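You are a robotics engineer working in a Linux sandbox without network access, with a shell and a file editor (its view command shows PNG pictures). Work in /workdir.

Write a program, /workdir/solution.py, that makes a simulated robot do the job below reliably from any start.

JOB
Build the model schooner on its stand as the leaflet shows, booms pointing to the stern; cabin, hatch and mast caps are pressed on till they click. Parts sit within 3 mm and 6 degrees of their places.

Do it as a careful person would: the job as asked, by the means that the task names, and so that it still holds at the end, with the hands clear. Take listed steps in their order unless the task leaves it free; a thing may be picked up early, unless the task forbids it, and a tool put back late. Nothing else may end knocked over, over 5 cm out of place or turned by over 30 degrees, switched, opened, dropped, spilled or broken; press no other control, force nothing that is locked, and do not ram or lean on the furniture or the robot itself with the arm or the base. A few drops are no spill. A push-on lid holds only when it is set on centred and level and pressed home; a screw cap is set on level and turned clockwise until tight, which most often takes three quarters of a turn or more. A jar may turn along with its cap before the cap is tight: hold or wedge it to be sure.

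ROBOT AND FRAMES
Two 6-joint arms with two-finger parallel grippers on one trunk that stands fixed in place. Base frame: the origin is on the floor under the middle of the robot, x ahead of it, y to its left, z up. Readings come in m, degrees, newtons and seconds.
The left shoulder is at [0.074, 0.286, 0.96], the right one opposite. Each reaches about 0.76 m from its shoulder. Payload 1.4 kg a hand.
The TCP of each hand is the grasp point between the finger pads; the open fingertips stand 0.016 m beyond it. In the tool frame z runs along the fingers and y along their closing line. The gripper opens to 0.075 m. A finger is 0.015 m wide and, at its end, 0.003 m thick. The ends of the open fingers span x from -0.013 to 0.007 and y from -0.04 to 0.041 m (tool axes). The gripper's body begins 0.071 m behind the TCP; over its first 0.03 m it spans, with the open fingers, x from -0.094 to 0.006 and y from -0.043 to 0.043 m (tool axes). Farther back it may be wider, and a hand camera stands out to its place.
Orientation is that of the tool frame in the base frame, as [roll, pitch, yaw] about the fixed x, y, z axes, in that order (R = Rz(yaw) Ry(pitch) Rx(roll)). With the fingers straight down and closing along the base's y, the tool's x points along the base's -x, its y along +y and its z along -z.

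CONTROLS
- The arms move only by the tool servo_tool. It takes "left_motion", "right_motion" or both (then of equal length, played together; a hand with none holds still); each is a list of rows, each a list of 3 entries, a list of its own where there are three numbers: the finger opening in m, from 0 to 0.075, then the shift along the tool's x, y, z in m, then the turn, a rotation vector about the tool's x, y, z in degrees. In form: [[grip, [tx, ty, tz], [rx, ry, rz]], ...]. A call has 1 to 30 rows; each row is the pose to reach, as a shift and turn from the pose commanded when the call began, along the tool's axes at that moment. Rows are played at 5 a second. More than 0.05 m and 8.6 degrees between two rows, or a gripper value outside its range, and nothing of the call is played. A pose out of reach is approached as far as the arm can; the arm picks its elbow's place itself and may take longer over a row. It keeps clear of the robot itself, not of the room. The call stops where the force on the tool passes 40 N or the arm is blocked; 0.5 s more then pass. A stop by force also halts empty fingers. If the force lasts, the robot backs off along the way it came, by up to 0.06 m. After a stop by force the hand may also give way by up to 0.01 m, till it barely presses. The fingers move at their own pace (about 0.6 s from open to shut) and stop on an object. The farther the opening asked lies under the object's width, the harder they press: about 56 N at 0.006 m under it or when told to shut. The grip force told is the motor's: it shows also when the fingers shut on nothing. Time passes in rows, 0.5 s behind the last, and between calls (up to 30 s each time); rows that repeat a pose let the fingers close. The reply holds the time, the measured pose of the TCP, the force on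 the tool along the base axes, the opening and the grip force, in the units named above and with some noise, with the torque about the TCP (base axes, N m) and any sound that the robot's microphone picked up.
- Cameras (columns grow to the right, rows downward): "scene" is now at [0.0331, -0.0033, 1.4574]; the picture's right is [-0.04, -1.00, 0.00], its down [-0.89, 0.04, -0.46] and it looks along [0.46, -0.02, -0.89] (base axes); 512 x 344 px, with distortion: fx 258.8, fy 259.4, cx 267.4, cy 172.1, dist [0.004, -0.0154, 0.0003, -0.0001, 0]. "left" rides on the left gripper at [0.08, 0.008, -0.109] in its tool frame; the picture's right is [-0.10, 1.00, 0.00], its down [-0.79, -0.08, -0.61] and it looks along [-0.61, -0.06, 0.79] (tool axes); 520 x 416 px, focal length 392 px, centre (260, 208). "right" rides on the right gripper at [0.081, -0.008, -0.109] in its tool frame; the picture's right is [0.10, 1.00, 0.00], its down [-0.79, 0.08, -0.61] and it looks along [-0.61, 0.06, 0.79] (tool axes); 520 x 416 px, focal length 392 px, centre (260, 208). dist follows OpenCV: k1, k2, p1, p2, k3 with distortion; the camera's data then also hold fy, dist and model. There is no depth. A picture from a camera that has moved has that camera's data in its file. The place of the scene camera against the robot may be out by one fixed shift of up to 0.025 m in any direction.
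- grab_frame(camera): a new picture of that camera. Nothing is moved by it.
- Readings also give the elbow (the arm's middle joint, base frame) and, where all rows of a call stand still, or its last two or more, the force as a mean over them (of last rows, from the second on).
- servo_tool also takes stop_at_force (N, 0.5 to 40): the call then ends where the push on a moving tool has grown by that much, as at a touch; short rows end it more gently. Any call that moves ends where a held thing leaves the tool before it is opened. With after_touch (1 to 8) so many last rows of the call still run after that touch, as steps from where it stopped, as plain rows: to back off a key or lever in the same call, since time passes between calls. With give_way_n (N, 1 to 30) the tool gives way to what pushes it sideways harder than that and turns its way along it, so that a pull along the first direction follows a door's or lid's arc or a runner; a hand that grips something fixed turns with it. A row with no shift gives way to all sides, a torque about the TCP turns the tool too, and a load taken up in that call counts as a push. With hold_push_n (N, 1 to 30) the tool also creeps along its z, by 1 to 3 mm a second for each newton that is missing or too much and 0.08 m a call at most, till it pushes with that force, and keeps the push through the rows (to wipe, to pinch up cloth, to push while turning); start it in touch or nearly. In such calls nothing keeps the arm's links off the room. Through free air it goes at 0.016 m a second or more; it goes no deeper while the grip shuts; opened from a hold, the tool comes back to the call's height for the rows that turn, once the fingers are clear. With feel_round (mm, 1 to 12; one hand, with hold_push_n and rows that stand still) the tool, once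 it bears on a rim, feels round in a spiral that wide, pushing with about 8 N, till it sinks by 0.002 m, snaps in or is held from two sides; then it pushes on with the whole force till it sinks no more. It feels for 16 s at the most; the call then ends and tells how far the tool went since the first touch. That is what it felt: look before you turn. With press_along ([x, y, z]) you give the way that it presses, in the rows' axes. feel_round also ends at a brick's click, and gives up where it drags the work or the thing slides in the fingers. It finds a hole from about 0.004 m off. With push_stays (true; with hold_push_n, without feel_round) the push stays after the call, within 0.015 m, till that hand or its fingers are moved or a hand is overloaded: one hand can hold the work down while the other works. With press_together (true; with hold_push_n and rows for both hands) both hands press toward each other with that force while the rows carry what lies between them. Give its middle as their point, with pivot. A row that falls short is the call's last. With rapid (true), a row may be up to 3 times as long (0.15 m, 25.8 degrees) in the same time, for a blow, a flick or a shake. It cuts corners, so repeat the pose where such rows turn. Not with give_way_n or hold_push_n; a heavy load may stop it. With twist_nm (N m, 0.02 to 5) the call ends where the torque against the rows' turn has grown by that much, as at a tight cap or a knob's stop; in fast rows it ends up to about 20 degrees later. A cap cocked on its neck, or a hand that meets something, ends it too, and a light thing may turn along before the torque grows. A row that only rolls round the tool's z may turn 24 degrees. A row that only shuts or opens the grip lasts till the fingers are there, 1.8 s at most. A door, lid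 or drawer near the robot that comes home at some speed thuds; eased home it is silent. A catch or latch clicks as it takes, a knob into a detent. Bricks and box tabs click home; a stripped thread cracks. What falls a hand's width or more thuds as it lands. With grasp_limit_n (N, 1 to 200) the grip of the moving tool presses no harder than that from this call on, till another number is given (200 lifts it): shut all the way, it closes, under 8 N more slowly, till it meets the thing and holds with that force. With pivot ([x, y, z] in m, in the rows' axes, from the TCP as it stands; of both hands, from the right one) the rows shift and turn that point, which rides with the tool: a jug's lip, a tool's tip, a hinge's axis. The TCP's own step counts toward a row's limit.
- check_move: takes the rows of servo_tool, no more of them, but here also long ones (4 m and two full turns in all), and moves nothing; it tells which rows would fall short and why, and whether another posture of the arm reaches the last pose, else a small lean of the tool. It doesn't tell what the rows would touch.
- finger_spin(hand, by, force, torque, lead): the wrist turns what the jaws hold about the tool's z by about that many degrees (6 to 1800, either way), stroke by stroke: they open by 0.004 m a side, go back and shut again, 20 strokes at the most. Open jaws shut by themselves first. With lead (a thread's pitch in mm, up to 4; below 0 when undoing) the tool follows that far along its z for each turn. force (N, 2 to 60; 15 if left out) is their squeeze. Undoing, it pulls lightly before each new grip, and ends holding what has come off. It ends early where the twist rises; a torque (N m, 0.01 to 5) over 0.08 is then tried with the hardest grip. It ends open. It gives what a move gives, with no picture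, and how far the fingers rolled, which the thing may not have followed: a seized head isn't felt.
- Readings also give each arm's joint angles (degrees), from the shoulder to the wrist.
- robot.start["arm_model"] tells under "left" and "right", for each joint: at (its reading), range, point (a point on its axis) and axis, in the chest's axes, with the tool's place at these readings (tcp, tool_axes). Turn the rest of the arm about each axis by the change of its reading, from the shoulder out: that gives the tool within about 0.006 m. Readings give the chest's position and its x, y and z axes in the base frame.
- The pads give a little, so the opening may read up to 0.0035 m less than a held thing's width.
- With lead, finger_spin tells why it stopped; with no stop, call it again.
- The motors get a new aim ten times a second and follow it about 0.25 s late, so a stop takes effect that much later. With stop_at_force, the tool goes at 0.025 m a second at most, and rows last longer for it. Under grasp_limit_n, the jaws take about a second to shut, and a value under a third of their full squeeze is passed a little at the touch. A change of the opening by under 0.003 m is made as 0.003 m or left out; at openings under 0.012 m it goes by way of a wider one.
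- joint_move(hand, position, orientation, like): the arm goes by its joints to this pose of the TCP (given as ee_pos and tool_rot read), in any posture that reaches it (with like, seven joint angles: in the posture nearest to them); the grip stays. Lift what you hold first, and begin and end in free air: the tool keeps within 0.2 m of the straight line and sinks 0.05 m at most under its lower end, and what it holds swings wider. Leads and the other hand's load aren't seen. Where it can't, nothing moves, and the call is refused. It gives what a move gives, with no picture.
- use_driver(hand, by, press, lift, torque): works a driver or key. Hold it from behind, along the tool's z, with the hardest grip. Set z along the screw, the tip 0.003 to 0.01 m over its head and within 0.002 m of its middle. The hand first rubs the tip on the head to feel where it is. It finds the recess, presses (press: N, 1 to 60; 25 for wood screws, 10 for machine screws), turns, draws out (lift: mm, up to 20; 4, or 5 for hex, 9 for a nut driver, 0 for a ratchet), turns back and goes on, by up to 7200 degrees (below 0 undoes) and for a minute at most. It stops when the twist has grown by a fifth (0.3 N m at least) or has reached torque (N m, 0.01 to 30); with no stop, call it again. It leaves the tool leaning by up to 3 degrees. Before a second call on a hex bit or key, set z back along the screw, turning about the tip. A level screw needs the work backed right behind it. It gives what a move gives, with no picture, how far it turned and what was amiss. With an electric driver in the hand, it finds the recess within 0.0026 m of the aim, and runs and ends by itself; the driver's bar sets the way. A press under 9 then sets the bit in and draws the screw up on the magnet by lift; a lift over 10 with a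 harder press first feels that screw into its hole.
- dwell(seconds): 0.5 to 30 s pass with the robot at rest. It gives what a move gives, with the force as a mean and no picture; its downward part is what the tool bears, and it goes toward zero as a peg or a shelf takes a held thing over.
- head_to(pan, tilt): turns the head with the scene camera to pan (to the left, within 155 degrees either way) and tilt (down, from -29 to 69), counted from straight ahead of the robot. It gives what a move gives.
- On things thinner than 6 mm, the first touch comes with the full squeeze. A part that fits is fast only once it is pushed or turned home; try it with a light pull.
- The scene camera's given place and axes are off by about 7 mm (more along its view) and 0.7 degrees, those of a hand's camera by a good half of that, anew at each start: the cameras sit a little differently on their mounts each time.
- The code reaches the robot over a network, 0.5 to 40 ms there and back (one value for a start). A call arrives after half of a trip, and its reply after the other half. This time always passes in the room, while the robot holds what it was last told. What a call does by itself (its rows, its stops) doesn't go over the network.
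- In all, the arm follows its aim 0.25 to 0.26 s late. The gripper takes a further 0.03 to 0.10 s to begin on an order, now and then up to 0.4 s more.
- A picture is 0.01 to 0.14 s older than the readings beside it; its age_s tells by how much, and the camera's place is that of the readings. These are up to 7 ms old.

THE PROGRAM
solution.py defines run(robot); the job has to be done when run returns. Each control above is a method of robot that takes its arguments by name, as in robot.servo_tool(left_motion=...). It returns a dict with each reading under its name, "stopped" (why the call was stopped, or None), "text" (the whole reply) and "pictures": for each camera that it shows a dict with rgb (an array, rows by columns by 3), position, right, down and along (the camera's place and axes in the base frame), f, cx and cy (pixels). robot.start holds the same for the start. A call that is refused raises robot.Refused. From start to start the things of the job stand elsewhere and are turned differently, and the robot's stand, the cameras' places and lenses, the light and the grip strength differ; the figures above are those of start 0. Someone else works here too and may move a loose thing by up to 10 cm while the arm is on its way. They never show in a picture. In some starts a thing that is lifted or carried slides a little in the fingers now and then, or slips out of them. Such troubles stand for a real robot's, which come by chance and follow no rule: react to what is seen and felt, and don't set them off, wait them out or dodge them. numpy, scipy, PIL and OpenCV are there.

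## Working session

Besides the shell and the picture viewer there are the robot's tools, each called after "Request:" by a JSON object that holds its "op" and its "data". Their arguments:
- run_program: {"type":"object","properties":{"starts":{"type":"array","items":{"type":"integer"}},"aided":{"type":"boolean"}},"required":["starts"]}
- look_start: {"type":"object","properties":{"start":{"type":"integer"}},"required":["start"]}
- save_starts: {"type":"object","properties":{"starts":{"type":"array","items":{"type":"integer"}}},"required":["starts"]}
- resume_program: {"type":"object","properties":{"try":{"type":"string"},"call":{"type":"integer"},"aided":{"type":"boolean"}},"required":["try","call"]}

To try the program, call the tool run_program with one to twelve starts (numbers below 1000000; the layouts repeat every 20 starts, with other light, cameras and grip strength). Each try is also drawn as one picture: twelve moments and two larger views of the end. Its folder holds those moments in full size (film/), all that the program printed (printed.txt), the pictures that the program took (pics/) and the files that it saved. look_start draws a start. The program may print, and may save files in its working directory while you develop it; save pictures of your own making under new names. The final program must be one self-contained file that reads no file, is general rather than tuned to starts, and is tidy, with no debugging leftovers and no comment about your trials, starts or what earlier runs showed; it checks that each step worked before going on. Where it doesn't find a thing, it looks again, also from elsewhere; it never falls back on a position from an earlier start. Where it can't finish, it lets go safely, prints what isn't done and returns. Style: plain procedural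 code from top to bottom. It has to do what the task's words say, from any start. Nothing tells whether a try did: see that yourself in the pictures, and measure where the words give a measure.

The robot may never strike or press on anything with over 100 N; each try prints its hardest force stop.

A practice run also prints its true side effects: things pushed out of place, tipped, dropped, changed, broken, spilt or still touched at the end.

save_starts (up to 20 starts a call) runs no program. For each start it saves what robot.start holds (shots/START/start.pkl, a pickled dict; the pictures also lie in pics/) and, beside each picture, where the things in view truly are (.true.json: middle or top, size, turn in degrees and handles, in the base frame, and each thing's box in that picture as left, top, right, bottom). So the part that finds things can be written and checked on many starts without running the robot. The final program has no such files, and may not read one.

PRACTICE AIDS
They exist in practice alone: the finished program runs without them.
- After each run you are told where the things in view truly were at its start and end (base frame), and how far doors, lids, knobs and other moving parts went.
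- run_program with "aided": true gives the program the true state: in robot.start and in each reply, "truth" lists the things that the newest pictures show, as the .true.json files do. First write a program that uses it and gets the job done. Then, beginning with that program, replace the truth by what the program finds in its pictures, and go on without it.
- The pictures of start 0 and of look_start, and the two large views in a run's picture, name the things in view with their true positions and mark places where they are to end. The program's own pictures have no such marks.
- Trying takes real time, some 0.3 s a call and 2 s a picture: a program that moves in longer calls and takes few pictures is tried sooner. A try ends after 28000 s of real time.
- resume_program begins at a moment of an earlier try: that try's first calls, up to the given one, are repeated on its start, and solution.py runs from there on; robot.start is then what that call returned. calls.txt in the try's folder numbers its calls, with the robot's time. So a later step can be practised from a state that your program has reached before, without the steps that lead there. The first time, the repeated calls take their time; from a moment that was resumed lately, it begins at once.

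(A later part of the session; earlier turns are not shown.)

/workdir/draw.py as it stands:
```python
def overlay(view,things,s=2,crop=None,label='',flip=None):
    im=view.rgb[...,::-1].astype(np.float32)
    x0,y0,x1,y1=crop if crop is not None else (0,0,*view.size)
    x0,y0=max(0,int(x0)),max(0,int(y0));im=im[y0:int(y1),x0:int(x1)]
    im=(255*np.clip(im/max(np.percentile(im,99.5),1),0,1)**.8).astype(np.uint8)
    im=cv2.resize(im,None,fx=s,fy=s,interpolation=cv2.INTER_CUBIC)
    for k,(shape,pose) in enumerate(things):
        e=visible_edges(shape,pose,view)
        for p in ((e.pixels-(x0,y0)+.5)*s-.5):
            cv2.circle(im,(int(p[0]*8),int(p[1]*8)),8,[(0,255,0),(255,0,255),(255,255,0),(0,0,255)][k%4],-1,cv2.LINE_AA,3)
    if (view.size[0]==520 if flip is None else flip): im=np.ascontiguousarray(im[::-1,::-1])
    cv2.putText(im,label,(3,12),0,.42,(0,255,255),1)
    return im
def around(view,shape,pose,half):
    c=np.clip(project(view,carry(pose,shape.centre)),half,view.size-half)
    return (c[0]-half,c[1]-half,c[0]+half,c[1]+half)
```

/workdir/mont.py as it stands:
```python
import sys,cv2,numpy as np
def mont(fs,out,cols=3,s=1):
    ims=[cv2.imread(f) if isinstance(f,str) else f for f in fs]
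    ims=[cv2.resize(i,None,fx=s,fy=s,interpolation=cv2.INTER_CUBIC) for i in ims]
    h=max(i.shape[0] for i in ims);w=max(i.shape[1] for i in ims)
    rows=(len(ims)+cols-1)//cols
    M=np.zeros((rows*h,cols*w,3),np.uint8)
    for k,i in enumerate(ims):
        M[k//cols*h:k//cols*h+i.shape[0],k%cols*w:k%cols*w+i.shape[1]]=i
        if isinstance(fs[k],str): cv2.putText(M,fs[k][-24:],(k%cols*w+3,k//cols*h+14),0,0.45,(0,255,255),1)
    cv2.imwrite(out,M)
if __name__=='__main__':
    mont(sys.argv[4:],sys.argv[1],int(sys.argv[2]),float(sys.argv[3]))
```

```bash
cd /workdir; cat src/i_work.py; cat exp6.py; cat devlog.py dev.py
```

```text
# ---------------------------------------------------------------- picking up and putting down

def tool_for(thing, place, spin, height):
    """The tool's pose with the held part that high over a station."""
    return shifted(pose_of(place) @ spin, Z * height) @ inverse(thing.local)


def widest_opening(arm, thing, tool, width):
    """The widest opening with which the hand is about as free as with the least one, and its way out."""
    obstacles, options = obstacles_for(arm, [thing], PARKED), []
    for slack in (SLACK, 0.014, 0.024):
        found = examine(arm, thing.shape, pose_of(thing), tool, width, 0, obstacles, -0.3 * MM, slack)
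        if found:
            options.append((min(found.room, 0.003) + 0.03 * slack, min(OPEN, width + slack), found.out))
    if not options:
        raise Trouble("no room for the fingers at the " + thing.name)
    return max(options, key=lambda option: option[0])[1:]


def note_grip(arm, thing, plan):
    """The part rides on the hand now, centred between the pads and turned as they press it."""
    tool = pose_of(arm)
    attach(thing, arm)
    loosen(thing, spread((0.3, 3, 0.3), (3, 0.7, 3)), tool @ frame(Z * 0.008))
    pose, across = pose_of(thing), tool[:3, 1]
    contact = carry(pose @ plan.grip, Z * 0.008)
    rows = [(*across, *np.cross(contact - pose[:3, 3], across), (tool[:3, 3] - contact) @ across)] / np.array(0.2 * MM)
    lines = [(0, 0, 0, *np.cross(line, across), -line @ across) for line in pose[:3, :3].T[plan.lines]]
    rows = np.vstack([rows, np.array(lines) / (0.6 * DEG)])
    learn(thing, arm, rows[:, :6].T @ rows[:, :6], rows[:, :6].T @ rows[:, 6])
    thing.width, thing.pinched = plan.width, arm.width


def pick(thing, plan):
    arm = plan.arm
    thing.local = thing.local @ plan.spins[0]
    arm.opening, out = widest_opening(arm, thing, pose_of(thing) @ plan.grip, plan.width)
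    travel(arm, joints_or_trouble(arm, shifted(pose_of(thing) @ plan.grip, out)))
    view = look(arm)
    say("hover", thing, view)  #D
    run_in(arm, shifted(pose_of(thing) @ plan.grip, out - unit(out) * 0.01), unit(out) * 0.01)
    view = look(arm)
    say("near", thing, view)  #D
    tool = pose_of(thing) @ plan.grip
    glide(arm, shifted(tool, unit(out) * 0.02))
    for _ in range(3):
        glide(arm, tool, 0.006)
        miss = norm(step_between(pose_of(arm), tool)[:3])
        log("  grip miss", step_between(pose_of(arm), tool) * 1000)  #D
        if miss < 1.2 * MM:
            break
        glide(arm, shifted(tool, unit(out) * 0.008))
    set_opening(arm, 0)
    log("  width", round(arm.width * 1000, 1), "of", round(plan.width * 1000, 1), "moved", step_between(tool, pose_of(arm)) * 1000)  #D
    note_grip(arm, thing, plan)
    up = Z * (thing.depth + HOVER)
    glide(arm, shifted(pose_of(arm), up if thing.depth or reach(arm, shifted(tool, up + Z * 0.004)) is not None else out * 0.7), free=False)
    thing.depth = 0
    say("lifted", thing, look(arm))  #D


def let_go(arm, thing, place, plan):
    tool = pose_of(arm)
    attach(thing, place.parent)
    opening, out = widest_opening(arm, thing, tool, thing.width)
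    set_opening(arm, opening)
    thing.depth = place.depth
    loosen(thing, spread(1.0, 2))
    glide(arm, shifted(tool, out), free=False)


def put_down(thing, plan):
    arm, place, spin = plan.arm, plan.to, plan.spins[1]
    travel(arm, joints_or_trouble(arm, tool_for(thing, place, spin, HOVER)))
    look(arm)
    run_in(arm, tool_for(thing, place, spin, 0.006), Z * 0.008)
    glide(arm, tool_for(thing, place, spin, -1.5 * MM), 0.002, free=False)
    log("  put", step_between(pose_of(place) @ spin, pose_of(thing)) * 1000)  #D
    let_go(arm, thing, place, plan)
    loosen(thing, spread(1.5, 3))
    say("put down", thing, look(arm))  #D


def entry_points(thing):
    """Where a part first meets its seat, in its own frame."""
    return np.array([(0, 0, thing.shape.corners[:, 2].min())] + [(STERN_PIN * MM, 0, 0)] * (thing.name in PLANKS))


def offset_from(thing, place):
    """How far a held part's entry is beside its seat's line, and how far over the seat."""
    offsets = carry(pose_of(thing), entry_points(thing)) - carry(pose_of(place), entry_points(thing))
    return np.linalg.norm(offsets[:, :2], axis=1).max(), offsets[:, 2].mean()


def press_down(arm, force, rows=10):
    reply = send(arm, [arm.command] * rows, hold_push_n=force, press_along=(-pose_of(arm)[2, :3]).tolist())
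    log("  press", force, reply["stopped"], reply[arm.name + "_force"], [line for line in reply["text"].split("\n") if not line.startswith(("left", "right", "chest", "head", "clock"))][:3], set(reply) - KEYS)  #D
    return reply


def insert(thing, plan):
    arm, place, spin, watcher = plan.arm, plan.to, plan.spins[1], other_arm(plan.arm)
    travel(arm, joints_or_trouble(arm, tool_for(thing, place, spin, place.depth + HOVER)))
    loosen(thing, spread((1, 0.1, 1), (0.3, 2, 0.3)), pose_of(arm))
    say("over", thing, look(arm), place.parent)  #D
    seated = tool_for(thing, place, spin, 0)
    avoid = [body for tool in (seated, shifted(seated, plan.outs[1])) for body in arm_bodies(arm, joints_for(arm.parent.local, tool))]
    target = carry(pose_of(thing), entry_points(thing).mean(0))
    posture = best_view(watcher, thing, target, 0.24, [pose_of(arm.camera)[:3, 3]], avoid)
    if posture is not None:
        watcher.opening = OPEN
        travel(watcher, posture)
        say("watch", thing, look(watcher), place.parent)  #D
    eyes = [arm] + [watcher] * (posture is not None)
    for attempt in range(4):
        for _ in range(3):
            for _ in range(3):
                run_in(arm, tool_for(thing, place, spin, place.depth + 0.003), Z * 0.01)
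                log("  run in", np.array(offset_from(thing, place)) * 1000 - (0, place.depth * 1000))  #D
                if offset_from(thing, place)[0] < 0.35 * MM:
                    break
            for eye in eyes:
                view = look(eye)
                say(eye.name, thing, view, place.parent)  #D
            log("  seen", np.array(offset_from(thing, place)) * 1000 - (0, place.depth * 1000))  #D
            if offset_from(thing, place)[0] < 0.6 * MM:
                break
        aim = place.depth - 0.007
        glide(arm, shifted(pose_of(arm), Z * (aim - offset_from(thing, place)[1])), 0.002, free=False)
        log("  entered", np.array(offset_from(thing, place)) * 1000 - (0, place.depth * 1000))  #D
        if offset_from(thing, place)[1] < place.depth - 0.0035 or thing.name in CLICKING:
            break
        glide(arm, shifted(pose_of(arm), Z * 0.012), free=False)
    else:
        raise Trouble("the %s doesn't go in" % thing.name)
    while aim > -1.5 * MM:
        aim = max(aim - 0.025, -2 * MM)
        glide(arm, tool_for(thing, place, spin, aim), 0.004, free=False)
        log("  down", np.array(offset_from(thing, place)) * 1000, aim)  #D
    if thing.name in CLICKING:
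        for force in (8, 16, 28):
            press_down(arm, force)
            log("  pressed", np.array(offset_from(thing, place)) * 1000)  #D
        sync(arm)
    let_go(arm, thing, place, plan)
    loosen(world.fitted["stand"], spread((1.5, 1.5, 0), (0, 0, 1)))
    for eye in eyes:
        view = look(eye)
        say("after " + eye.name, thing, view, place.parent)  #D
    log("  result", step_between(place.local @ spin, thing.local) * (1000, 1000, 1000, 57, 57, 57))  #D
    reset(thing, place.parent, place.local, spread(0.2, (0.3, 0.3, 0.3 if thing.name != "mast" else 0.01)))
    park(watcher)


def transfer(thing, stations):
    """Moves a part to a final one of these stations."""
    for _ in range(4):
        plan = route_to(thing, stations)
        if not plan:
            raise Trouble("no way to move the " + thing.name)
        log(thing.name, plan.arm.name, "legs", plan.legs, "value", round(plan.value, 1), "width", plan.width, "tilt", round(np.degrees(np.arccos(-(pose_of(thing) @ plan.spins[0] @ plan.grip)[2, 2]))))  #D
        pick(thing, plan)
        final = plan.to.final
        plan.to = Record(**vars(plan.to) | dict(final=True))
        plan = plan_route(thing, [station(pose_of(thing)), plan.to], 1) or plan
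        (insert if plan.to.depth else put_down)(thing, plan)
        if final:
            return


def plan_drag(thing, shift):
    """An arm and a pose of its shut fingers on top of the thing from which they can drag it that far, or None."""
    pose, options = pose_of(thing), []
    tops = carry(pose, thing.shape.skin[thing.shape.skin[:, 3:6] @ pose[2, :3] > 0.7, :3])
    off = np.linalg.norm((tops - carry(pose, thing.shape.centre))[:, :2], axis=1) + 3 * (tops[:, 2].max() - tops[:, 2])
    top = tops[off.argmin()]
    for arm in world.arms.values():
        for yaw, tilt, roll in world.random.uniform(-1, 1, (300, 3)) * (np.pi, 50 * DEG, 25 * DEG):
            axes = turn(Z * yaw) @ turn(Y * tilt) @ turn(X * roll) @ DOWN
            tips = np.array([(7, 0, 16), (-5, 0, 16)]) * MM @ axes.T
            tool = frame(top - np.average(tips, 0, np.exp(-(tips[:, 2] - tips[:, 2].min()) / MM)), axes)
            cost = max(strain(arm, shifted(tool, step)) for step in (Z * 0.01, shift - Z * 0.003))
            options.append((cost + tilt ** 2 + 2 * roll ** 2, len(options), arm, tool))
    for cost, _, arm, tool in sorted(options)[:80]:
        obstacles = obstacles_for(arm, [thing], PARKED)
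        poses = [shifted(tool, step) for step in (Z * 0.01, shift / 2, shift)]
        if np.isfinite(cost) and all(room_at(arm, each, 0, obstacles) >= 0.004 for each in poses) and carry(tool, np.vstack(
                [PALM.corners, CAMERA_STALK[arm.name].corners]))[:, 2].min() > TABLE + 0.008:
            return arm, tool
    return None


def drag(thing, shift, arm, tool):
    """Presses the fingertips lightly on a thing and slides it over the table."""
    grip = inverse(pose_of(thing)) @ tool
    arm.opening = 0.03
    travel(arm, joints_or_trouble(arm, shifted(tool, Z * 0.012 - tool[:3, 2] * 0.025)))
    say("drag", thing, look(arm))  #D
    set_opening(arm, 0)
    tool = pose_of(thing) @ grip
    run_in(arm, shifted(tool, Z * 0.005), Z * 0.006)
    glide(arm, shifted(tool, -Z * 0.002), 0.002, free=False)
    log("  touch", step_between(tool, pose_of(arm)) * 1000)  #D
    count = math.ceil(norm(shift) / 0.005)
    aims = [shifted(arm.command, shift * max(0, k) / count) for k in range(-3, count + 1)]
    reply = send(arm, aims, hold_push_n=4, press_along=(-tool[2, :3]).tolist())
    log("  dragged", step_between(tool, pose_of(arm)) * 1000, shift, reply["stopped"], reply[arm.name + "_force"])  #D
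    thing.local = shifted(thing.local, (pose_of(arm) - tool)[:3, 3] * (1, 1, 0))
    glide(arm, shifted(pose_of(arm), Z * 0.012 - tool[:3, 2] * 0.025), free=False)
    loosen(thing, spread((6, 6, 0), (0, 0, 10)), frame(pose_of(thing)[:3, 3]))
    set_opening(arm, OPEN)
    say("dragged", thing, look(arm))  #D


def true_pose(t):
    k=TRUE[t['name']];sh=SHAPES[k];R=turn(Z*t['yaw']*DEG);ti=t['tilt']
    if ti>3: R=R@(turn(Y*ti*DEG) if k in('cask',) or k=='bowsprit' and ti<20 else turn(-Y*ti*DEG) if k=='helm' else turn(X*ti*DEG))
    P=frame(t['centre']-R@sh.centre,R)
    if k=='bowsprit' and ti<20: P=shifted(P,Z*(TABLE-carry(P,sh.corners)[:,2].min()))
    if k in PLANKS or k=='stand': P[2,3]=TABLE
    return P
def add(k,P,d=0,doubt=spread((1,1,.1),(.2,.2,.7))): world.things.append(add_node(k,P,doubt,shape=SHAPES[k],depth=d))
def seed():
    for t in world.robot.truth:
        k=TRUE.get(t['name'])
        if k and k not in('mast','jib','small gaff') and len(named(k))<1+(k in ROUND) and all(norm(carry(pose_of(o),o.shape.centre)-t['centre'])>.02 for o in named(k)): add(k,true_pose(t))
def run(robot):
    begin(robot);L,R=world.arms.values();world.fitted={};robot.truth=T=robot.start['truth']
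    m=sorted([t for t in T if t['name']=='model mast'],key=lambda t:-t['centre'][1])[0]
    tray=frame([*m['centre'][:2],TRAY_TOP],turn(Z*(m['yaw']+90)*DEG));add('tray',tray)
    for k,p,d in TRAY_SEATS: add(k,tray@frame(np.array([*p,0])*MM,turn(-Z*np.pi/2)),d*MM,spread((1,1,.2),.7))
    seed();stand=world.fitted['stand']=named('stand')[0]
    world.fixtures+=[(block((680,900),(-400,500),(740,1060),40),np.eye(4)),(block((0,900),(0,50),(740,1400),40),frame(Y*max(.47,max(carry(p,s.corners)[:,1].max() for s,p in placed(world.things))+.02)))]
    for a in (L,R): park(a);calibrate_mount(a,take_picture(a))
    world.fixtures[1]=(block((720,900),(-400,500),(740,1060),40),np.eye(4))
    for a,ts in ((L,('blue plank','stand','keel')),(R,('red plank','tray','stand'))):
        for k in ts:
            t=named(k)[0];travel(a,best_view(a,t,carry(pose_of(t),t.shape.centre),.38));say('lock',t,look(a));seed()
        park(a)
    world.table=ConvexHull(np.vstack([carry(p,s.corners)[:,:2] for s,p in placed(world.things)])).equations
    c=[]
    for x,y,yaw in world.random.uniform((.36,-.1,-115),(.5,.12,-70),(300,3)):
        s=frame((x,y,TABLE),turn(Z*yaw*DEG));n=[t for t in world.things if is_loose(t) and in_the_yard(t.name,pose_of(t),s)]
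        c.append((((x-.42)/.06)**2+(y/.08)**2+((yaw+95)/25)**2+sum(3 if t.name in PLANKS else 1.5 for t in n)+100*in_the_yard('tray',tray,s),len(c),s,n))
    _,_,world.site,n=min(c);log('site',world.site[:2,3]*1000,heading(world.site[:,0])/DEG,[t.name for t in n])
    def attempt(f,*a):
        try: f(*a);return True
        except Trouble as e:
            log('TROUBLE',e)
            if any(t.parent in (L,R) for t in world.things): raise
    for t in n:
        if t.name in PLANKS or pose_of(t)[2,2]>.95: attempt(transfer,t,free_stations(t,30,True))
    attempt(transfer,stand,[station(world.site,final=True)])
    for seat,(name,base,*_) in SEATS.items():
        ts=[t for t in named(name) if is_loose(t) and pose_of(t)[2,2]>.95]
        if not ts or base not in world.fitted: continue
        t=ts[0]
        for k in range(3):
            if attempt(transfer,t,seat_stations(seat)): world.fitted[seat]=t;break
            p=pose_of(t)[:3,3];sh=unit((np.array([.38,.3*np.sign(p[1]),0])-p)*(1,1,0))*.04
            d=plan_drag(t,sh) if not t.depth else None
            if not d: break
            attempt(drag,t,sh,*d)
        else: break
    for a in (L,R): park(a)


import pickle as _pickle, time as _time, traceback as _tb
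KEYS = set()
def log(*a): print('%4.0f' % getattr(world.robot, 'clock', 0), *a)
def say(what, thing, view, *more):
    out = []
    for t in (thing, *more):
        f = view.fits.get(t)
        out.append(t.name[:6] + (' %s%.2f/%.0f s%.0f' % ('' if f.good else 'BAD ', f.support, f.count, f.surprise) if f else ' unseen'))
    bad = [t.name[:6] for t, f in view.fits.items() if f and not f.good and t is not thing]
    e = [t for t in world.robot.truth if TRUE.get(t['name']) == thing.name]
    c = carry(pose_of(thing), thing.shape.centre)
    e = min((np.array(t['centre']) - c for t in e), key=norm, default=None)
    log('  #%d' % world.robot.pics, what, *out, 'n%d' % len(view.fits), *(['bad', *bad] if bad else []), *(['err', (e * 1000).round().astype(int)] if e is not None else []))
    world.robot.shots.append(dict(n=world.robot.pics, what=what, thing=thing.name, rgb=view.rgb, pose=pose_of(view.camera), focal=view.focal, centre=view.centre,
                                  things=[(t.name, pose_of(t), t is thing) for t in world.things], arms={h: (a.parent.local, a.q, a.width) for h, a in world.arms.items()}, hand=getattr(view.camera.parent, 'name', 'scene')))
TRUE = {'model stand':'stand','model cask':'cask','model bowsprit':'bowsprit','model cabin':'cabin','cargo hatch':'hatch','model mast':'mast','large gaff sail':'large gaff','small gaff sail':'small gaff','jib sail':'jib','model helm':'helm','black keel':'keel','red hull plank':'red plank','white hull plank':'white plank','yellow hull plank':'yellow plank','blue hull plank':'blue plank','model deck':'deck','mast cap':'cap'}
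class _Log:
    def __init__(self, robot):
        self._robot, self.start, self.Refused, self.log, self.tag = robot, robot.start, robot.Refused, [], ''
        self.log.append(dict(call='start', reply=robot.start)); self.clock = 0; self.pics = 0; self.truth = []; self.shots = []
    def __getattr__(self, name):
        def call(**kw):
            reply = getattr(self._robot, name)(**kw)
            arms = getattr(world, 'arms', {})
            self.clock = reply.get('clock', self.clock)
            if name == 'grab_frame': self.pics += 1; self.truth = reply.get('truth') or []
            if name == 'joint_move' and not KEYS: KEYS.update(reply, ["left joints allow a turn about the tool's z of", "right joints allow a turn about the tool's z of"])
            self.log.append(dict(call=name, kw=kw, reply=reply, tag=self.tag, command={h: a.command.copy() for h, a in arms.items()}))
            return reply
        return call
_run = run
def run(robot):
    np.set_printoptions(precision=1, suppress=True, linewidth=200)
    t0 = _time.time(); lg = _Log(robot)
    try: _run(lg)
    except Exception: print(_tb.format_exc()[-1200:])
    _pickle.dump(lg.log, open('log.pkl', 'wb')); _pickle.dump(lg.shots, open('shots.pkl', 'wb'))
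    print('\n' * 1 + 'clock', lg.clock, 'pics', lg.pics, 'calls', len(lg.log), 'real', round(_time.time() - t0), 'cpu', round(_time.process_time()))
import pickle,glob,sys,time
import numpy as np
np.set_printoptions(precision=3, suppress=True, linewidth=200)
def load(g,files=None):
    src=''.join(open(f).read() for f in sorted(glob.glob('/workdir/src/*.py')) if files is None or f.split('/')[-1][0] in files)
    open('/tmp/_all.py','w').write(src)
    exec(compile(src,'/tmp/_all.py','exec'),g)
    exec(open('/workdir/draw.py').read(),g)
```

```bash
cd /workdir; ls runs; cat oracle.py; echo ------; cat fake1.py; echo -----; cat shv.py; echo ----; cat draw.py; echo ----; cat t32.py
```

```text
002_start1
003_start0
004_start0
005_start1
006_start17
007_start0
007_start16
007_start17
007_start8
008_start16
008_start3
008_start9
009_start7
010_start100
010_start101
010_start102
010_start103
010_start104
010_start105
010_start106
010_start107
010_start108
010_start109
010_start110
010_start111
011_start101
011_start102
011_start106
011_start109
012_start101
012_start102
012_start106
013_start102
013_start122
import dev;dev.load(globals());from dev import *
import json,os
KEY={'model stand':'stand','model cask':'cask','model bowsprit':'bowsprit','model cabin':'cabin','cargo hatch':'hatch','model mast':'mast','large gaff sail':'large gaff','small gaff sail':'small gaff','jib sail':'jib','model helm':'helm','black keel':'keel','red hull plank':'red plank','white hull plank':'white plank','yellow hull plank':'yellow plank','blue hull plank':'blue plank','model deck':'deck','mast cap':'cap'}
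def layout(n):
    if not os.path.exists('v/layouts.pkl'):
        A={k:{} for k in range(20)}
        def add(k,ts):
            for t in ts or []:
                if t['name'] in KEY and not any(u['name']==t['name'] and (norm(np.subtract(u['centre'],t['centre']))<.03 or KEY[t['name']] not in ROUND) for u in A[k].values()): A[k][len(A[k])]=t
        for k in range(20):
            for f in glob.glob(f'shots/{k}/pics/*.true.json'): add(k,json.load(open(f))['things'])
        for d in sorted(glob.glob('runs/01*/log.pkl')):
            for l in pickle.load(open(d,'rb'))[:60]: add(int(d.split('start')[1].split('/')[0])%20,l['reply'].get('truth'))
        pickle.dump({k:list(v.values()) for k,v in A.items()},open('v/layouts.pkl','wb'))
    return pickle.load(open('v/layouts.pkl','rb'))[n]
def true_pose(t):
    k=KEY[t['name']];sh=SHAPES[k];R=turn(Z*t['yaw']*DEG);ti=t['tilt']
    if ti>3: R=R@(turn(Y*ti*DEG) if k in('cask',) or k=='bowsprit' and ti<20 else turn(-Y*ti*DEG) if k=='helm' else turn(X*ti*DEG))
    P=frame(t['centre']-R@sh.centre,R)
    if k=='bowsprit' and ti<20: P=shifted(P,Z*(TABLE-carry(P,sh.corners)[:,2].min()))
    if k in PLANKS or k=='stand': P[2,3]=TABLE
    return P
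def setup(n):
    begin(Record(start=pickle.load(open(f'shots/{n}/start.pkl','rb'))));T=layout(n);world.fitted={}
    for a in world.arms.values(): a.reading=PARKED-a.errors[0];update_arm(a)
    def add(k,P,d=0): world.things.append(add_node(k,P,spread(1,1),shape=SHAPES[k],depth=d))
    m=sorted([t for t in T if t['name']=='model mast'],key=lambda t:-t['centre'][1])[0]
    tray=frame([*m['centre'][:2],TRAY_TOP],turn(Z*(m['yaw']+90)*DEG));add('tray',tray)
    for k,p,d in TRAY_SEATS: add(k,tray@frame(np.array([*p,0])*MM,turn(-Z*np.pi/2)),d*MM)
    for t in T:
        if KEY[t['name']] not in('mast','jib','small gaff'): add(KEY[t['name']],true_pose(t))
    world.table=ConvexHull(np.vstack([carry(p,s.corners)[:,:2] for s,p in placed(world.things)])).equations
    world.fixtures.append((block((0,900),(0,50),(740,1400),40),frame(Y*max(.46,max(carry(p,s.corners)[:,1].max() for s,p in placed(world.things))+.02))))
    world.fitted['stand']=named('stand')[0]
if __name__=='__main__':
    for n in range(20):
        setup(n);print(n,len(world.things),[k for k in SHAPES if len(named(k))<1+(k in ROUND) and k!='leaflet'])
    for n in GRIPS:
        t=time.time();g=grips_of(n);print(n,len(g.poses),np.percentile(g.costs,[0,10,50,90]),round(time.time()-t,1))
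------
import sys,pickle,json,glob,numpy as np,os
import solution as S
from scipy.spatial.transform import Rotation
src=open('fake0.py').read();exec(src[src.index('class Fake'):src.index('f=Fake')].replace("stopped=None,text=''","stopped=None,text='',clock=s.t,left_force=0,right_force=0"))
def measure_all(view): view.fits={};return view
S.measure_all=measure_all;S.calibrate_mount=lambda *a:True
f=Fake(int(sys.argv[1]));os.chdir('/tmp');S.run(f)
-----
"""shv.py RUN scale cols n[:half] ...  -> v/a.png (overlay of the believed state on logged pictures)"""
import dev;dev.load(globals());from dev import *
from mont import mont
def shot_view(s):
    v=make_view(dict(rgb=s['rgb'],f=s['focal'],cx=s['centre'][0]+.5,cy=s['centre'][1]+.5,position=s['pose'][:3,3],right=s['pose'][:3,0],down=s['pose'][:3,1],along=s['pose'][:3,2]))
    v.own=[]
    for h,(base,q,w) in s['arms'].items():
        b=arm_bodies(Record(parent=Record(local=base),name=h,q=q,width=w));v.own+=b[:3] if h==s['hand'] else b
    return v
def draw(s,scale,half=None,bare=False):
    v=shot_view(s);T=[(SHAPES[n],p,m) for n,p,m in s['things']];main=[t for t in T if t[2]] or T[:1]
    crop=None
    if half: c=np.clip(project(v,carry(main[0][1],main[0][0].centre*(.3 if main[0][0].radius>.04 else 1))),half,v.size-half);crop=(c[0]-half,c[1]-half,c[0]+half,c[1]+half)
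    im=overlay(v,[],scale,crop,flip=False);x0,y0=(int(crop[0]),int(crop[1])) if crop else (0,0)
    for t in ([] if bare else T):
        v.blockers=v.own+[u[:2] for u in T if u is not t]
        for p in (visible_edges(t[0],t[1],v).pixels-(x0,y0)+.5)*scale-.5: cv2.circle(im,(int(p[0]*8),int(p[1]*8)),7,(0,255,0) if t[2] else (255,0,255),-1,cv2.LINE_AA,3)
    if s['hand']!='scene': im=np.ascontiguousarray(im[::-1,::-1])
    cv2.putText(im,'%d %s %s'%(s['n'],s['what'],s['thing']),(3,12),0,.42,(0,255,255),1);return im
if __name__=='__main__':
    ims=[];scale=float(sys.argv[1]);cols=int(sys.argv[2])
    for a in sys.argv[3:]:
        if '_start' in a: S={s['n']:s for s in pickle.load(open('runs/'+a+'/shots.pkl','rb'))};continue
        n,*h=a.rstrip('b').split(':');ims.append(draw(S[int(n)],scale,int(h[0]) if h else None,a.endswith('b')))
    mont(ims,'v/a.png',cols)
----
def overlay(view,things,s=2,crop=None,label='',flip=None):
    im=view.rgb[...,::-1].astype(np.float32)
    x0,y0,x1,y1=crop if crop is not None else (0,0,*view.size)
    x0,y0=max(0,int(x0)),max(0,int(y0));im=im[y0:int(y1),x0:int(x1)]
    im=(255*np.clip(im/max(np.percentile(im,99.5),1),0,1)**.8).astype(np.uint8)
    im=cv2.resize(im,None,fx=s,fy=s,interpolation=cv2.INTER_CUBIC)
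    for k,(shape,pose) in enumerate(things):
        e=visible_edges(shape,pose,view)
        for p in ((e.pixels-(x0,y0)+.5)*s-.5):
            cv2.circle(im,(int(p[0]*8),int(p[1]*8)),8,[(0,255,0),(255,0,255),(255,255,0),(0,0,255)][k%4],-1,cv2.LINE_AA,3)
    if (view.size[0]==520 if flip is None else flip): im=np.ascontiguousarray(im[::-1,::-1])
    cv2.putText(im,label,(3,12),0,.42,(0,255,255),1)
    return im
def around(view,shape,pose,half):
    c=np.clip(project(view,carry(pose,shape.centre)),half,view.size-half)
    return (c[0]-half,c[1]-half,c[0]+half,c[1]+half)
----
from rp import *
SM=['large gaff','cabin','hatch','bowsprit','cap','cask','helm']
for s in map(int,sys.argv[1:]):
    vs,T=pickle.load(open(f'v/S{s}.pkl','rb'));begin(Record(start=pickle.load(open('shots/0/start.pkl','rb'))));world.head=1
    for v in vs: v.robot=[(b,p) for b,p in v.own];v.fields={}
    v=vs[0];v.camera=1;out=[];t0=time.time();ref=dict(vs[0].things)
    for n in BIG:
        f=candidates([v],n,1.)
        if not f: out.append(n[:4]+' none');continue
        e=step_between(ref[n],f[0].pose) if n in ref else np.zeros(6)
        out.append(f"{n[:4]} {f[0].support:.2f}/{f[0].tint:.1f}/{f[0].score-(f[1].score if f[1:] else 0):.2f}"+('' if norm(e[:2])<.02 and abs(e[5])<.1 else ' BAD'))
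        add_thing(n,f[0].pose,spread(1,1))
    print(s,round(time.time()-t0),*out,flush=True)
    pickle.dump(overlay(v,placed(world.things),.95,label=str(s)),open(f'/tmp/o{s}.pkl','wb'))
```

```bash
cd /workdir; cut -c1-170 runs/011_start102/printed.txt | grep -v '^$' | head -150
```

```text
  14   #3 lock blue p 0.79/219 s1 n4 err [0 0 0]
  19   #4 lock stand 0.71/348 s15 n8 bad helm err [-1  0  0]
  22   #5 lock keel 0.63/133 s2 n11 err [0 1 0]
  30   #6 lock red pl 0.55/156 s2 n9 bad bowspr err [0 0 0]
  35   #7 lock tray 0.74/216 s3 n9 bad helm
  44   #8 lock stand 0.66/342 s1 n6 err [-1  0  0]
  47 site [481.9  31.8] -81.80146858958881 ['cask']
  47 cask right legs 1 value 6.0 width 0.0137 tilt 39
  61   #9 hover cask BAD 0.22/30 s2 n3 bad stand err [-1  0  0]
  64   #10 near cask 0.47/30 s7 n3 err [-1  0  0]
  66   grip miss [ 0.1 -1.  -0.2 -1.8 -5.  -0.9]
  67   width 12.2 of 13.7 moved [-0.1  1.   0.2  1.8  5.   0.9]
  68   #11 lifted cask 0.45/25 s1 n3 err [0 0 0]
  83   put [-1.9  0.8  0.3  5.4  1.4 -1.2]
  86   #13 put down cask 0.74/27 s1 n10 bad large  small  bowspr err [ 1  2 -1]
  86 stand left legs 1 value 3.1 width 0.0055 tilt 35
  93   #14 hover stand 0.64/165 s4 n7 err [-1 -1  0]
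  95   #15 near stand 0.58/164 s0 n7 bad helm err [-1 -1  0]
  98   grip miss [ 1.5 -0.7  3.1 -3.1 -4.5 -2. ]
 100   grip miss [-3.2  2.1  0.5  3.9  5.1  0.1]
 102   grip miss [ 0.7 -0.8 -3.9 -3.4  0.4  0.1]
 104   width 5.3 of 5.5 moved [-1.1  6.  10.1  1.6 -8.  -0.3]
 106   #16 lifted stand 0.55/145 s5 n4 err [-1  0  0]
 118   put [-0.6  6.   5.5 15.8  6.8  8.5]
 121   #18 put down stand 0.64/174 s10 n10 bad helm err [ 0  0 -1]
 121 keel left legs 1 value 3.7 width 0.0259 tilt 14
 121   hard way 0.014 2 3
 127   #19 hover keel 0.61/78 s10 n5 bad large  err [0 1 0]
 130   #20 near keel 0.60/71 s1 n4 err [0 1 0]
 132   grip miss [ 1.  -2.6  2.3 -6.9 -5.4 -4.2]
 134   grip miss [-0.1  0.6 -1.3  7.3 -2.6  1.6]
 136   grip miss [-0.2 -1.4 -0.3 -4.4 -1.7 -0.6]
 139   width 24.1 of 25.9 moved [-1.9  4.1  5.8 13.6  9.  -1.2]
 140   #21 lifted keel 0.48/66 s7 n4 err [0 2 1]
 144   #22 over keel BAD 0.42/66 s0 stand 0.79/79 s3 n9 err [-1  3  2]
 155   #23 watch keel BAD 0.49/101 s5 stand 0.62/84 s3 n2 err [0 2 2]
 157   run in [1.2 1.5]
 159   run in [2.4 4.4]
 161   run in [1.  0.5]
 161   #24 left keel BAD 0.46/67 s0 stand 0.79/78 s3 n8 err [-1  2  2]
 161   #25 right keel 0.51/103 s9 stand 0.71/84 s1 n2 err [-1  1 -1]
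 161   seen [2.3 3.5]
 164   run in [0.9 5.2]
 166   run in [0.9 1.3]
 168   run in [0.5 3.7]
 168   #26 left keel BAD 0.38/67 s4 stand 0.82/71 s2 n9 err [-1  2 -1]
 168   #27 right keel 0.53/105 s0 stand 0.71/84 s0 n2 err [-1  2 -1]
 168   seen [1.4 4.2]
 170   run in [1.3 2.2]
 172   run in [2.8 3.2]
 175   run in [1.8 3.6]
 175   #28 left keel BAD 0.38/67 s5 stand 0.76/63 s2 n9 err [-1  1 -1]
 175   #29 right keel 0.52/106 s0 stand 0.72/84 s0 n2 err [-1  1 -1]
 175   seen [3.1 3.8]
 177   entered [ 2.9 -1.1]
 180   run in [1.8 3.9]
 182   run in [0.3 2.2]
 182   #30 left keel BAD 0.29/66 s7 stand 0.81/67 s1 n8 err [-1  2 -1]
 182   #31 right keel 0.45/105 s4 stand 0.72/84 s0 n2 err [-1  2 -1]
 182   seen [1.3 2.2]
 184   run in [0.8 1.1]
 187   run in [1.5 2.7]
 189   run in [0.5 5.8]
 189   #32 left keel BAD 0.30/66 s4 stand 0.83/63 s0 n9 err [-1  1 -1]
 189   #33 right keel 0.45/103 s3 stand 0.70/84 s0 n2 err [-1  1 -1]
 189   seen [0.6 6.3]
 191   entered [ 0.2 -7.9]
 193   down [ 0.4 49.6] 0.04879999999999999
 195   down [ 0.5 24.3] 0.023799999999999988
 198   down [0.6 0.6] -0.0012000000000000136
 198   down [0.2 0.5] -0.002
 201   #34 after left keel BAD 0.54/44 s0 stand 0.70/159 s3 n5 err [ 0  0 -1]
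 201   #35 after right keel unseen stand 0.69/84 s1 n1 err [ 0  0 -1]
 201   result [ 0.5 -0.7  0.6 -0.  -0.  -0. ]
 201   hard way 0.014 54 3
 208 red plank right legs 1 value 6.5 width 0.0427 tilt 17
 208   hard way 0.014 2 3
 223   #36 hover red pl 0.57/88 s3 n2 err [ 0 -1  0]
 225   #37 near red pl 0.57/82 s6 n2 err [ 0 -1  0]
 228   grip miss [-0.6 -1.2 -0.9 -4.8  3.5  4.5]
 230   grip miss [-1.8 -1.  -0.5 -1.2  3.4 -0.8]
 232   grip miss [ 1.   0.6  1.4  2.5 -2.6 -0.5]
 234   width 41.5 of 42.7 moved [ -3.5  -2.7   7.9 -10.1  14.5  -2.6]
 236   #38 lifted red pl 0.57/62 s4 n2 err [ 0 -1  0]
 246   #39 over red pl 0.70/61 s0 stand 0.95/34 s12 n2 err [ 1 -1 -6]
 246   hard way 0.014 6 4
 255   #40 watch red pl 0.60/104 s10 stand 0.71/80 s10 n3 err [ 1 -1 -3]
 258   run in [3.2 2.1]
 260   run in [1.5 2.7]
 262   run in [0.2 5.4]
 262   #41 right red pl 0.56/62 s1 stand 0.94/31 s1 n2 err [ 0 -1 -3]
 262   #42 left red pl 0.57/105 s1 stand 0.71/80 s1 n2 err [ 0 -1 -3]
 262   seen [0.8 4.8]
 264   run in [0.6 1.3]
 266   run in [0.6 4.5]
 268   run in [ 0.7 -1.4]
 268   #43 right red pl 0.65/62 s1 stand 0.72/65 s29 n2 err [0 1 2]
 268   #44 left red pl BAD 0.11/94 s1 stand 0.76/72 s0 n2 err [0 1 2]
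 268   seen [ 1.2 -5.3]
 271   run in [0.2 6.8]
 271   #45 right red pl 0.65/62 s0 stand 0.92/32 s1 n2 err [0 1 1]
 271   #46 left red pl BAD 0.14/102 s2 stand 0.74/84 s1 n2 err [0 1 1]
 271   seen [0.3 6.8]
 273   entered [ 0.9 -3.4]
 276   run in [1.8 6.7]
 278   run in [ 1.6 -1.5]
 280   run in [1.3 8.4]
 280   #47 right red pl 0.64/62 s0 stand 0.91/32 s1 n2 err [1 1 0]
 280   #48 left red pl 0.54/99 s4 stand 0.76/84 s1 n2 err [ 1  0 -1]
 280   seen [1.7 9.4]
 283   run in [0.5 2.4]
 285   run in [ 0.6 -0.1]
 287   run in [0.6 3.2]
 287   #49 right red pl 0.52/62 s1 stand 0.85/41 s2 n2 err [ 2 -1 -2]
 287   #50 left red pl 0.53/105 s1 stand 0.75/84 s1 n2 err [ 2 -1 -2]
 287   seen [0.7 2.8]
 289   run in [1.4 4.5]
 292   run in [1.3 2.2]
 294   run in [0.8 3.3]
 294   #51 right red pl 0.63/62 s0 stand 0.85/43 s0 n2 err [ 1  0 -1]
 294   #52 left red pl 0.53/104 s0 stand 0.74/84 s0 n2 err [ 1  0 -1]
 294   seen [0.8 2.8]
 296   entered [ 2.2 -0.8]
 299   run in [0.7 2.8]
 301   run in [0.7 2.5]
 303   run in [1.2 9.8]
 303   #53 right red pl 0.63/62 s0 stand 0.91/31 s1 n2 err [ 1  0 -3]
 303   #54 left red pl 0.51/102 s2 stand 0.77/84 s0 n2 err [ 1  0 -1]
 303   seen [1.5 8.8]
 305   run in [ 1.1 -1.1]
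 308   run in [0.5 3. ]
 310   run in [0.7 3. ]
 310   #55 right red pl 0.62/63 s0 stand 0.90/30 s0 n2 err [ 1  0 -1]
 310   #56 left red pl 0.54/103 s0 stand 0.77/84 s0 n2 err [ 1  0 -1]
 310   seen [0.8 3.2]
 312   run in [0.5 2.2]
 314   run in [0.8 3.6]
 316   run in [1.1 2.2]
 316   #57 right red pl 0.63/62 s0 stand 0.91/31 s0 n2 err [ 1  0 -1]
 316   #58 left red pl 0.59/99 s0 stand 0.77/84 s0 n2 err [ 1 -1 -1]
 316   seen [1.3 2.2]
 318   entered [ 1.8 -1. ]
 321   run in [0.8 5.1]
 323   run in [0.7 1.5]
 326   run in [0.5 4.2]
 326   #59 right red pl 0.59/63 s1 stand 0.87/33 s0 n2 err [ 0  0 -2]
 326   #60 left red pl 0.56/105 s1 stand 0.77/84 s0 n2 err [ 0 -1 -2]
 326   seen [0.9 3.9]
 328   run in [1.4 5.8]
 330   run in [1.7 0.4]
```

View /workdir/start0/pics/000_scene.png

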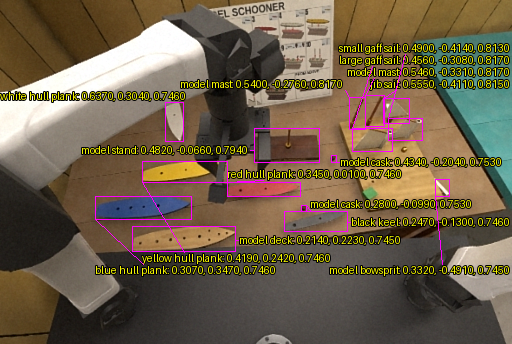

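```bash
cd /workdir; export OMP_NUM_THREADS=1 OPENBLAS_NUM_THREADS=1; sed -i 's/{f\[0\].tint:.1f}/{f[0].score:.2f}/' t32.py; cat rp.py; ls v | head -60; cat fake0.py; (timeout 280 python t32.py 100 101 102 103 104 105 > /tmp/a.txt & timeout 280 python t32.py 106 107 108 109 110 111 > /tmp/b.txt; wait); cat /tmp/a.txt /tmp/b.txt
```

```text
import dev;dev.load(globals());from dev import *
from mont import mont
KEY={'model stand':'stand','model cask':'cask','model bowsprit':'bowsprit','model cabin':'cabin','cargo hatch':'hatch','model mast':'mast','large gaff sail':'large gaff','small gaff sail':'small gaff','jib sail':'jib','model helm':'helm','black keel':'keel','red hull plank':'red plank','white hull plank':'white plank','yellow hull plank':'yellow plank','blue hull plank':'blue plank','model deck':'deck','mast cap':'cap'}
def truths(L):
    T={}
    for l in L:
        for t in l['reply'].get('truth') or []:
            if t['name'] in KEY: T.setdefault((t['name'],tuple(np.round(t['centre'],2))),t)
    return list(T.values())
def truth_poses(t):
    k=KEY[t['name']];sh=SHAPES[k];Rz=turn(Z*t['yaw']*DEG);Rs=[Rz];ti=t['tilt']
    if k=='bowsprit' and ti<20: Rs=[Rz@turn(Y*9*DEG)]
    elif ti>3: Rs=[turn(Z*a*90*DEG)@Rz@turn(ax*ti*DEG) for a in range(4) for ax in(X,Y)] if k!='cask' else [turn(Z*a*DEG)@turn(Y*ti*DEG) for a in range(0,360,15)]
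    P=[frame(t['centre']-R@sh.centre,R) for R in Rs]
    if k in PLANKS or k=='stand': P[0][2,3]=TABLE
    return P
def replay(path):
    L=pickle.load(open(path+'/log.pkl','rb'));begin(Record(start=L[0]['reply']));T=truths(L);out=[]
    for a in world.arms.values(): a.errors[0,3]=-4*DEG;a.parent.local=shifted(a.parent.local,[-.013,0,.004]);update_arm(a)
    m=sorted([t for t in T if t['name']=='model mast'],key=lambda t:-t['centre'][1])[0]
    world.things.append(add_node('tray',frame([*m['centre'][:2],TRAY_TOP],turn(Z*(m['yaw']+90)*DEG)),spread((1,1,.05),(.03,.03,.6)),shape=SHAPES['tray']))
    for t in T:
        P=truth_poses(t);n=KEY[t['name']]
        if len(P)==1: world.things.append(add_node(n,P[0],spread((1,1,.3),(.3,.3,.6)),shape=SHAPES[n]))
    for l in L[1:]:
        if l['call']=='grab_frame':
            h=l['kw']['camera']
            if h=='scene':
                v=make_view(l['reply']['pictures'][h]);v.camera=add_node('scene',v.pose,spread(18,.8));aim_view(v)
            else:
                a=world.arms[h];world.robot.grab_frame=lambda camera:l['reply'];v=take_picture(a)
                if l['tag']=='mount': calibrate_mount(a,v);continue
            v.fits=measure_all(v);aim_view(v,world.things);v.own=v.blockers;v.hand=h;v.camera=None;v.things=[(t.name,pose_of(t)) for t in world.things];out.append(v)
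        else: note_reply(l['reply'])
    return out,T
if __name__=='__main__':
    A={}
    for s in range(100,112):
        A[s]=replay(f'runs/010_start{s}');print(s,' '.join(f'{sum(f.good for f in v.fits.values())}/{len(v.fits)}' for v in A[s][0]),flush=True)
    pickle.dump(A,open('v/S.pkl','wb'))
A.pkl
B.pkl
D.pkl
E.pkl
F100.pkl
F101.pkl
F103.pkl
F104.pkl
M.pkl
P.pkl
S.pkl
S100.pkl
S101.pkl
S102.pkl
S103.pkl
S104.pkl
S105.pkl
S106.pkl
S107.pkl
S108.pkl
S109.pkl
S110.pkl
S111.pkl
a.png
b.png
fit.pkl
ims_bowsprit.pkl
ims_cabin.pkl
ims_cask.pkl
ims_jib.pkl
ims_large.pkl
ims_mast.pkl
ims_small.pkl
ims_stand.pkl
layouts.pkl
m1.txt
m2.txt
import sys,pickle,json,glob,numpy as np,os
import solution as S
from scipy.spatial.transform import Rotation
class Fake:
    class Refused(Exception):pass
    def __init__(s,n):
        s.start=pickle.load(open(f'shots/{n}/start.pkl','rb'));s.start['truth']=json.load(open(glob.glob(f'shots/{n}/pics/*scene*.true.json')[0]))['things']
        s.T={h:S.read_tool(s.start,h) for h in S.HANDS};s.w={h:.075 for h in S.HANDS};s.t=0;s.n=0;s.p=0
        s.m={h:S.inverse(s.T[h])@S.make_view(s.start['pictures'][h]).pose for h in S.HANDS}
    def reply(s):
        r=dict(stopped=None,text='');s.n+=1;s.t+=.5
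        for h in S.HANDS: r.update({h+'_ee_pos':s.T[h][:3,3],h+'_tool_rot':Rotation.from_matrix(s.T[h][:3,:3]).as_euler('xyz',degrees=True),h+'_width':s.w[h]})
        return r
    def servo_tool(s,**k):
        for h in S.HANDS:
            if h+'_motion' in k:
                last=np.eye(4)
                for g,t,r in k[h+'_motion']:
                    T=S.frame(t,S.turn(np.radians(r)));d=S.step_between(last,T);last=T;s.t+=.2
                    assert S.norm(d[:3])<.05 and S.norm(d[3:])<np.radians(8.6),d
                s.T[h]=s.T[h]@T;s.w[h]=g
        return s.reply()
    def joint_move(s,hand,position,orientation): s.T[hand]=S.frame(position,Rotation.from_euler('xyz',orientation,degrees=True).as_matrix());return s.reply()
    def head_to(s,**k):return s.reply()
    def dwell(s,**k):return s.reply()
    def grab_frame(s,camera):
        p=dict(s.start['pictures'][camera]);s.p+=1
        if camera!='scene':
            C=s.T[camera]@s.m[camera];p.update(position=C[:3,3],right=C[:3,0],down=C[:3,1],along=C[:3,2])
        return dict(pictures={camera:p},truth=s.start['truth'])
f=Fake(int(sys.argv[1]));os.chdir('/tmp');S.run(f);print(f.t,f.n,f.p)
100 19 stan 0.61/0.87/0.31 red  0.80/1.15/0.23 blue 0.67/1.04/0.35 yell 0.66/1.03/0.20 tray 0.57/0.85/0.21 deck 0.64/0.85/0.24 keel 0.55/0.92/0.31 leaf 0.76/1.09/0.16 whit 0.84/1.20/0.03
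101 19 stan 0.65/0.94/0.28 red  0.78/1.13/0.19 blue 0.63/0.98/0.16 yell 0.59/0.95/0.15 tray 0.48/0.79/0.03 deck 0.63/0.97/0.32 keel 0.21/0.54/0.02 BAD leaf 0.72/1.02/1.02 whit 0.79/1.13/0.18
102 18 stan 0.77/1.02/0.37 red  0.81/1.16/1.16 blue 0.76/1.11/0.17 yell 0.63/1.00/0.18 tray 0.67/0.93/0.16 deck 0.66/0.87/0.36 keel 0.62/0.98/0.25 leaf 0.75/1.08/0.63 whit 0.70/1.06/0.02
103 19 stan 0.73/1.02/0.35 red  0.82/1.17/0.27 blue 0.78/1.13/0.18 yell 0.63/1.00/0.50 tray 0.56/0.86/0.17 deck 0.66/0.99/0.99 keel 0.57/0.90/0.37 leaf 0.93/1.20/1.20 whit 0.60/0.93/0.15
104 20 stan 0.59/0.83/0.17 red  0.80/1.15/0.22 blue 0.64/1.00/0.13 yell 0.60/0.97/0.14 tray 0.58/0.85/0.21 deck 0.62/0.90/0.24 keel 0.58/0.95/0.24 leaf 0.77/1.11/1.11 whit 0.63/1.00/0.16
105 19 stan 0.63/0.88/0.26 red  0.82/1.18/0.24 blue 0.68/1.04/0.14 yell 0.61/0.98/0.16 tray 0.65/0.89/0.17 deck 0.62/0.86/0.28 keel 0.62/0.98/0.22 leaf 0.81/1.14/1.14 whit 0.63/0.99/0.17
106 19 stan 0.67/0.93/0.29 red  0.79/1.14/0.23 blue 0.71/1.07/0.16 yell 0.61/0.97/0.20 tray 0.54/0.83/0.30 deck 0.65/0.98/0.20 keel 0.63/0.98/0.36 leaf 0.94/1.25/1.25 whit 0.67/1.03/0.19
107 19 stan 0.60/0.88/0.31 red  0.87/1.19/0.54 blue 0.64/1.01/0.20 yell 0.70/1.08/0.21 tray 0.62/0.91/0.29 deck 0.78/1.04/0.29 keel 0.63/0.97/0.18 leaf 0.87/1.18/0.37 whit 0.55/0.91/0.10
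108 19 stan 0.66/0.95/0.95 red  0.76/1.06/0.56 blue 0.66/0.94/0.20 yell 0.65/0.86/0.19 tray 0.55/0.82/0.17 deck 0.68/0.99/0.39 keel 0.70/0.98/0.98 leaf 0.87/1.16/0.49 whit 0.59/0.96/0.18
109 19 stan 0.59/0.85/0.30 red  0.82/1.18/0.27 blue 0.65/1.02/0.15 yell 0.63/1.00/0.19 tray 0.63/0.92/0.19 deck 0.65/0.95/0.20 keel 0.50/0.87/0.16 leaf 0.78/1.10/0.30 whit 0.54/0.88/0.06
110 20 stan 0.68/1.00/0.33 red  0.83/1.18/1.18 blue 0.69/1.05/0.18 yell 0.62/0.98/0.19 tray 0.66/0.96/0.23 deck 0.71/1.05/0.44 keel 0.66/0.97/0.97 leaf 0.96/1.18/1.18 whit 0.65/0.97/0.19
111 19 stan 0.73/1.04/0.26 red  0.80/1.16/1.16 blue 0.62/0.98/0.16 yell 0.67/0.65/0.15 BAD tray 0.67/0.94/0.18 deck none keel 0.30/0.46/0.46 BAD leaf 0.83/1.12/1.12 whit 0.57/0.80/0.00 BAD
```

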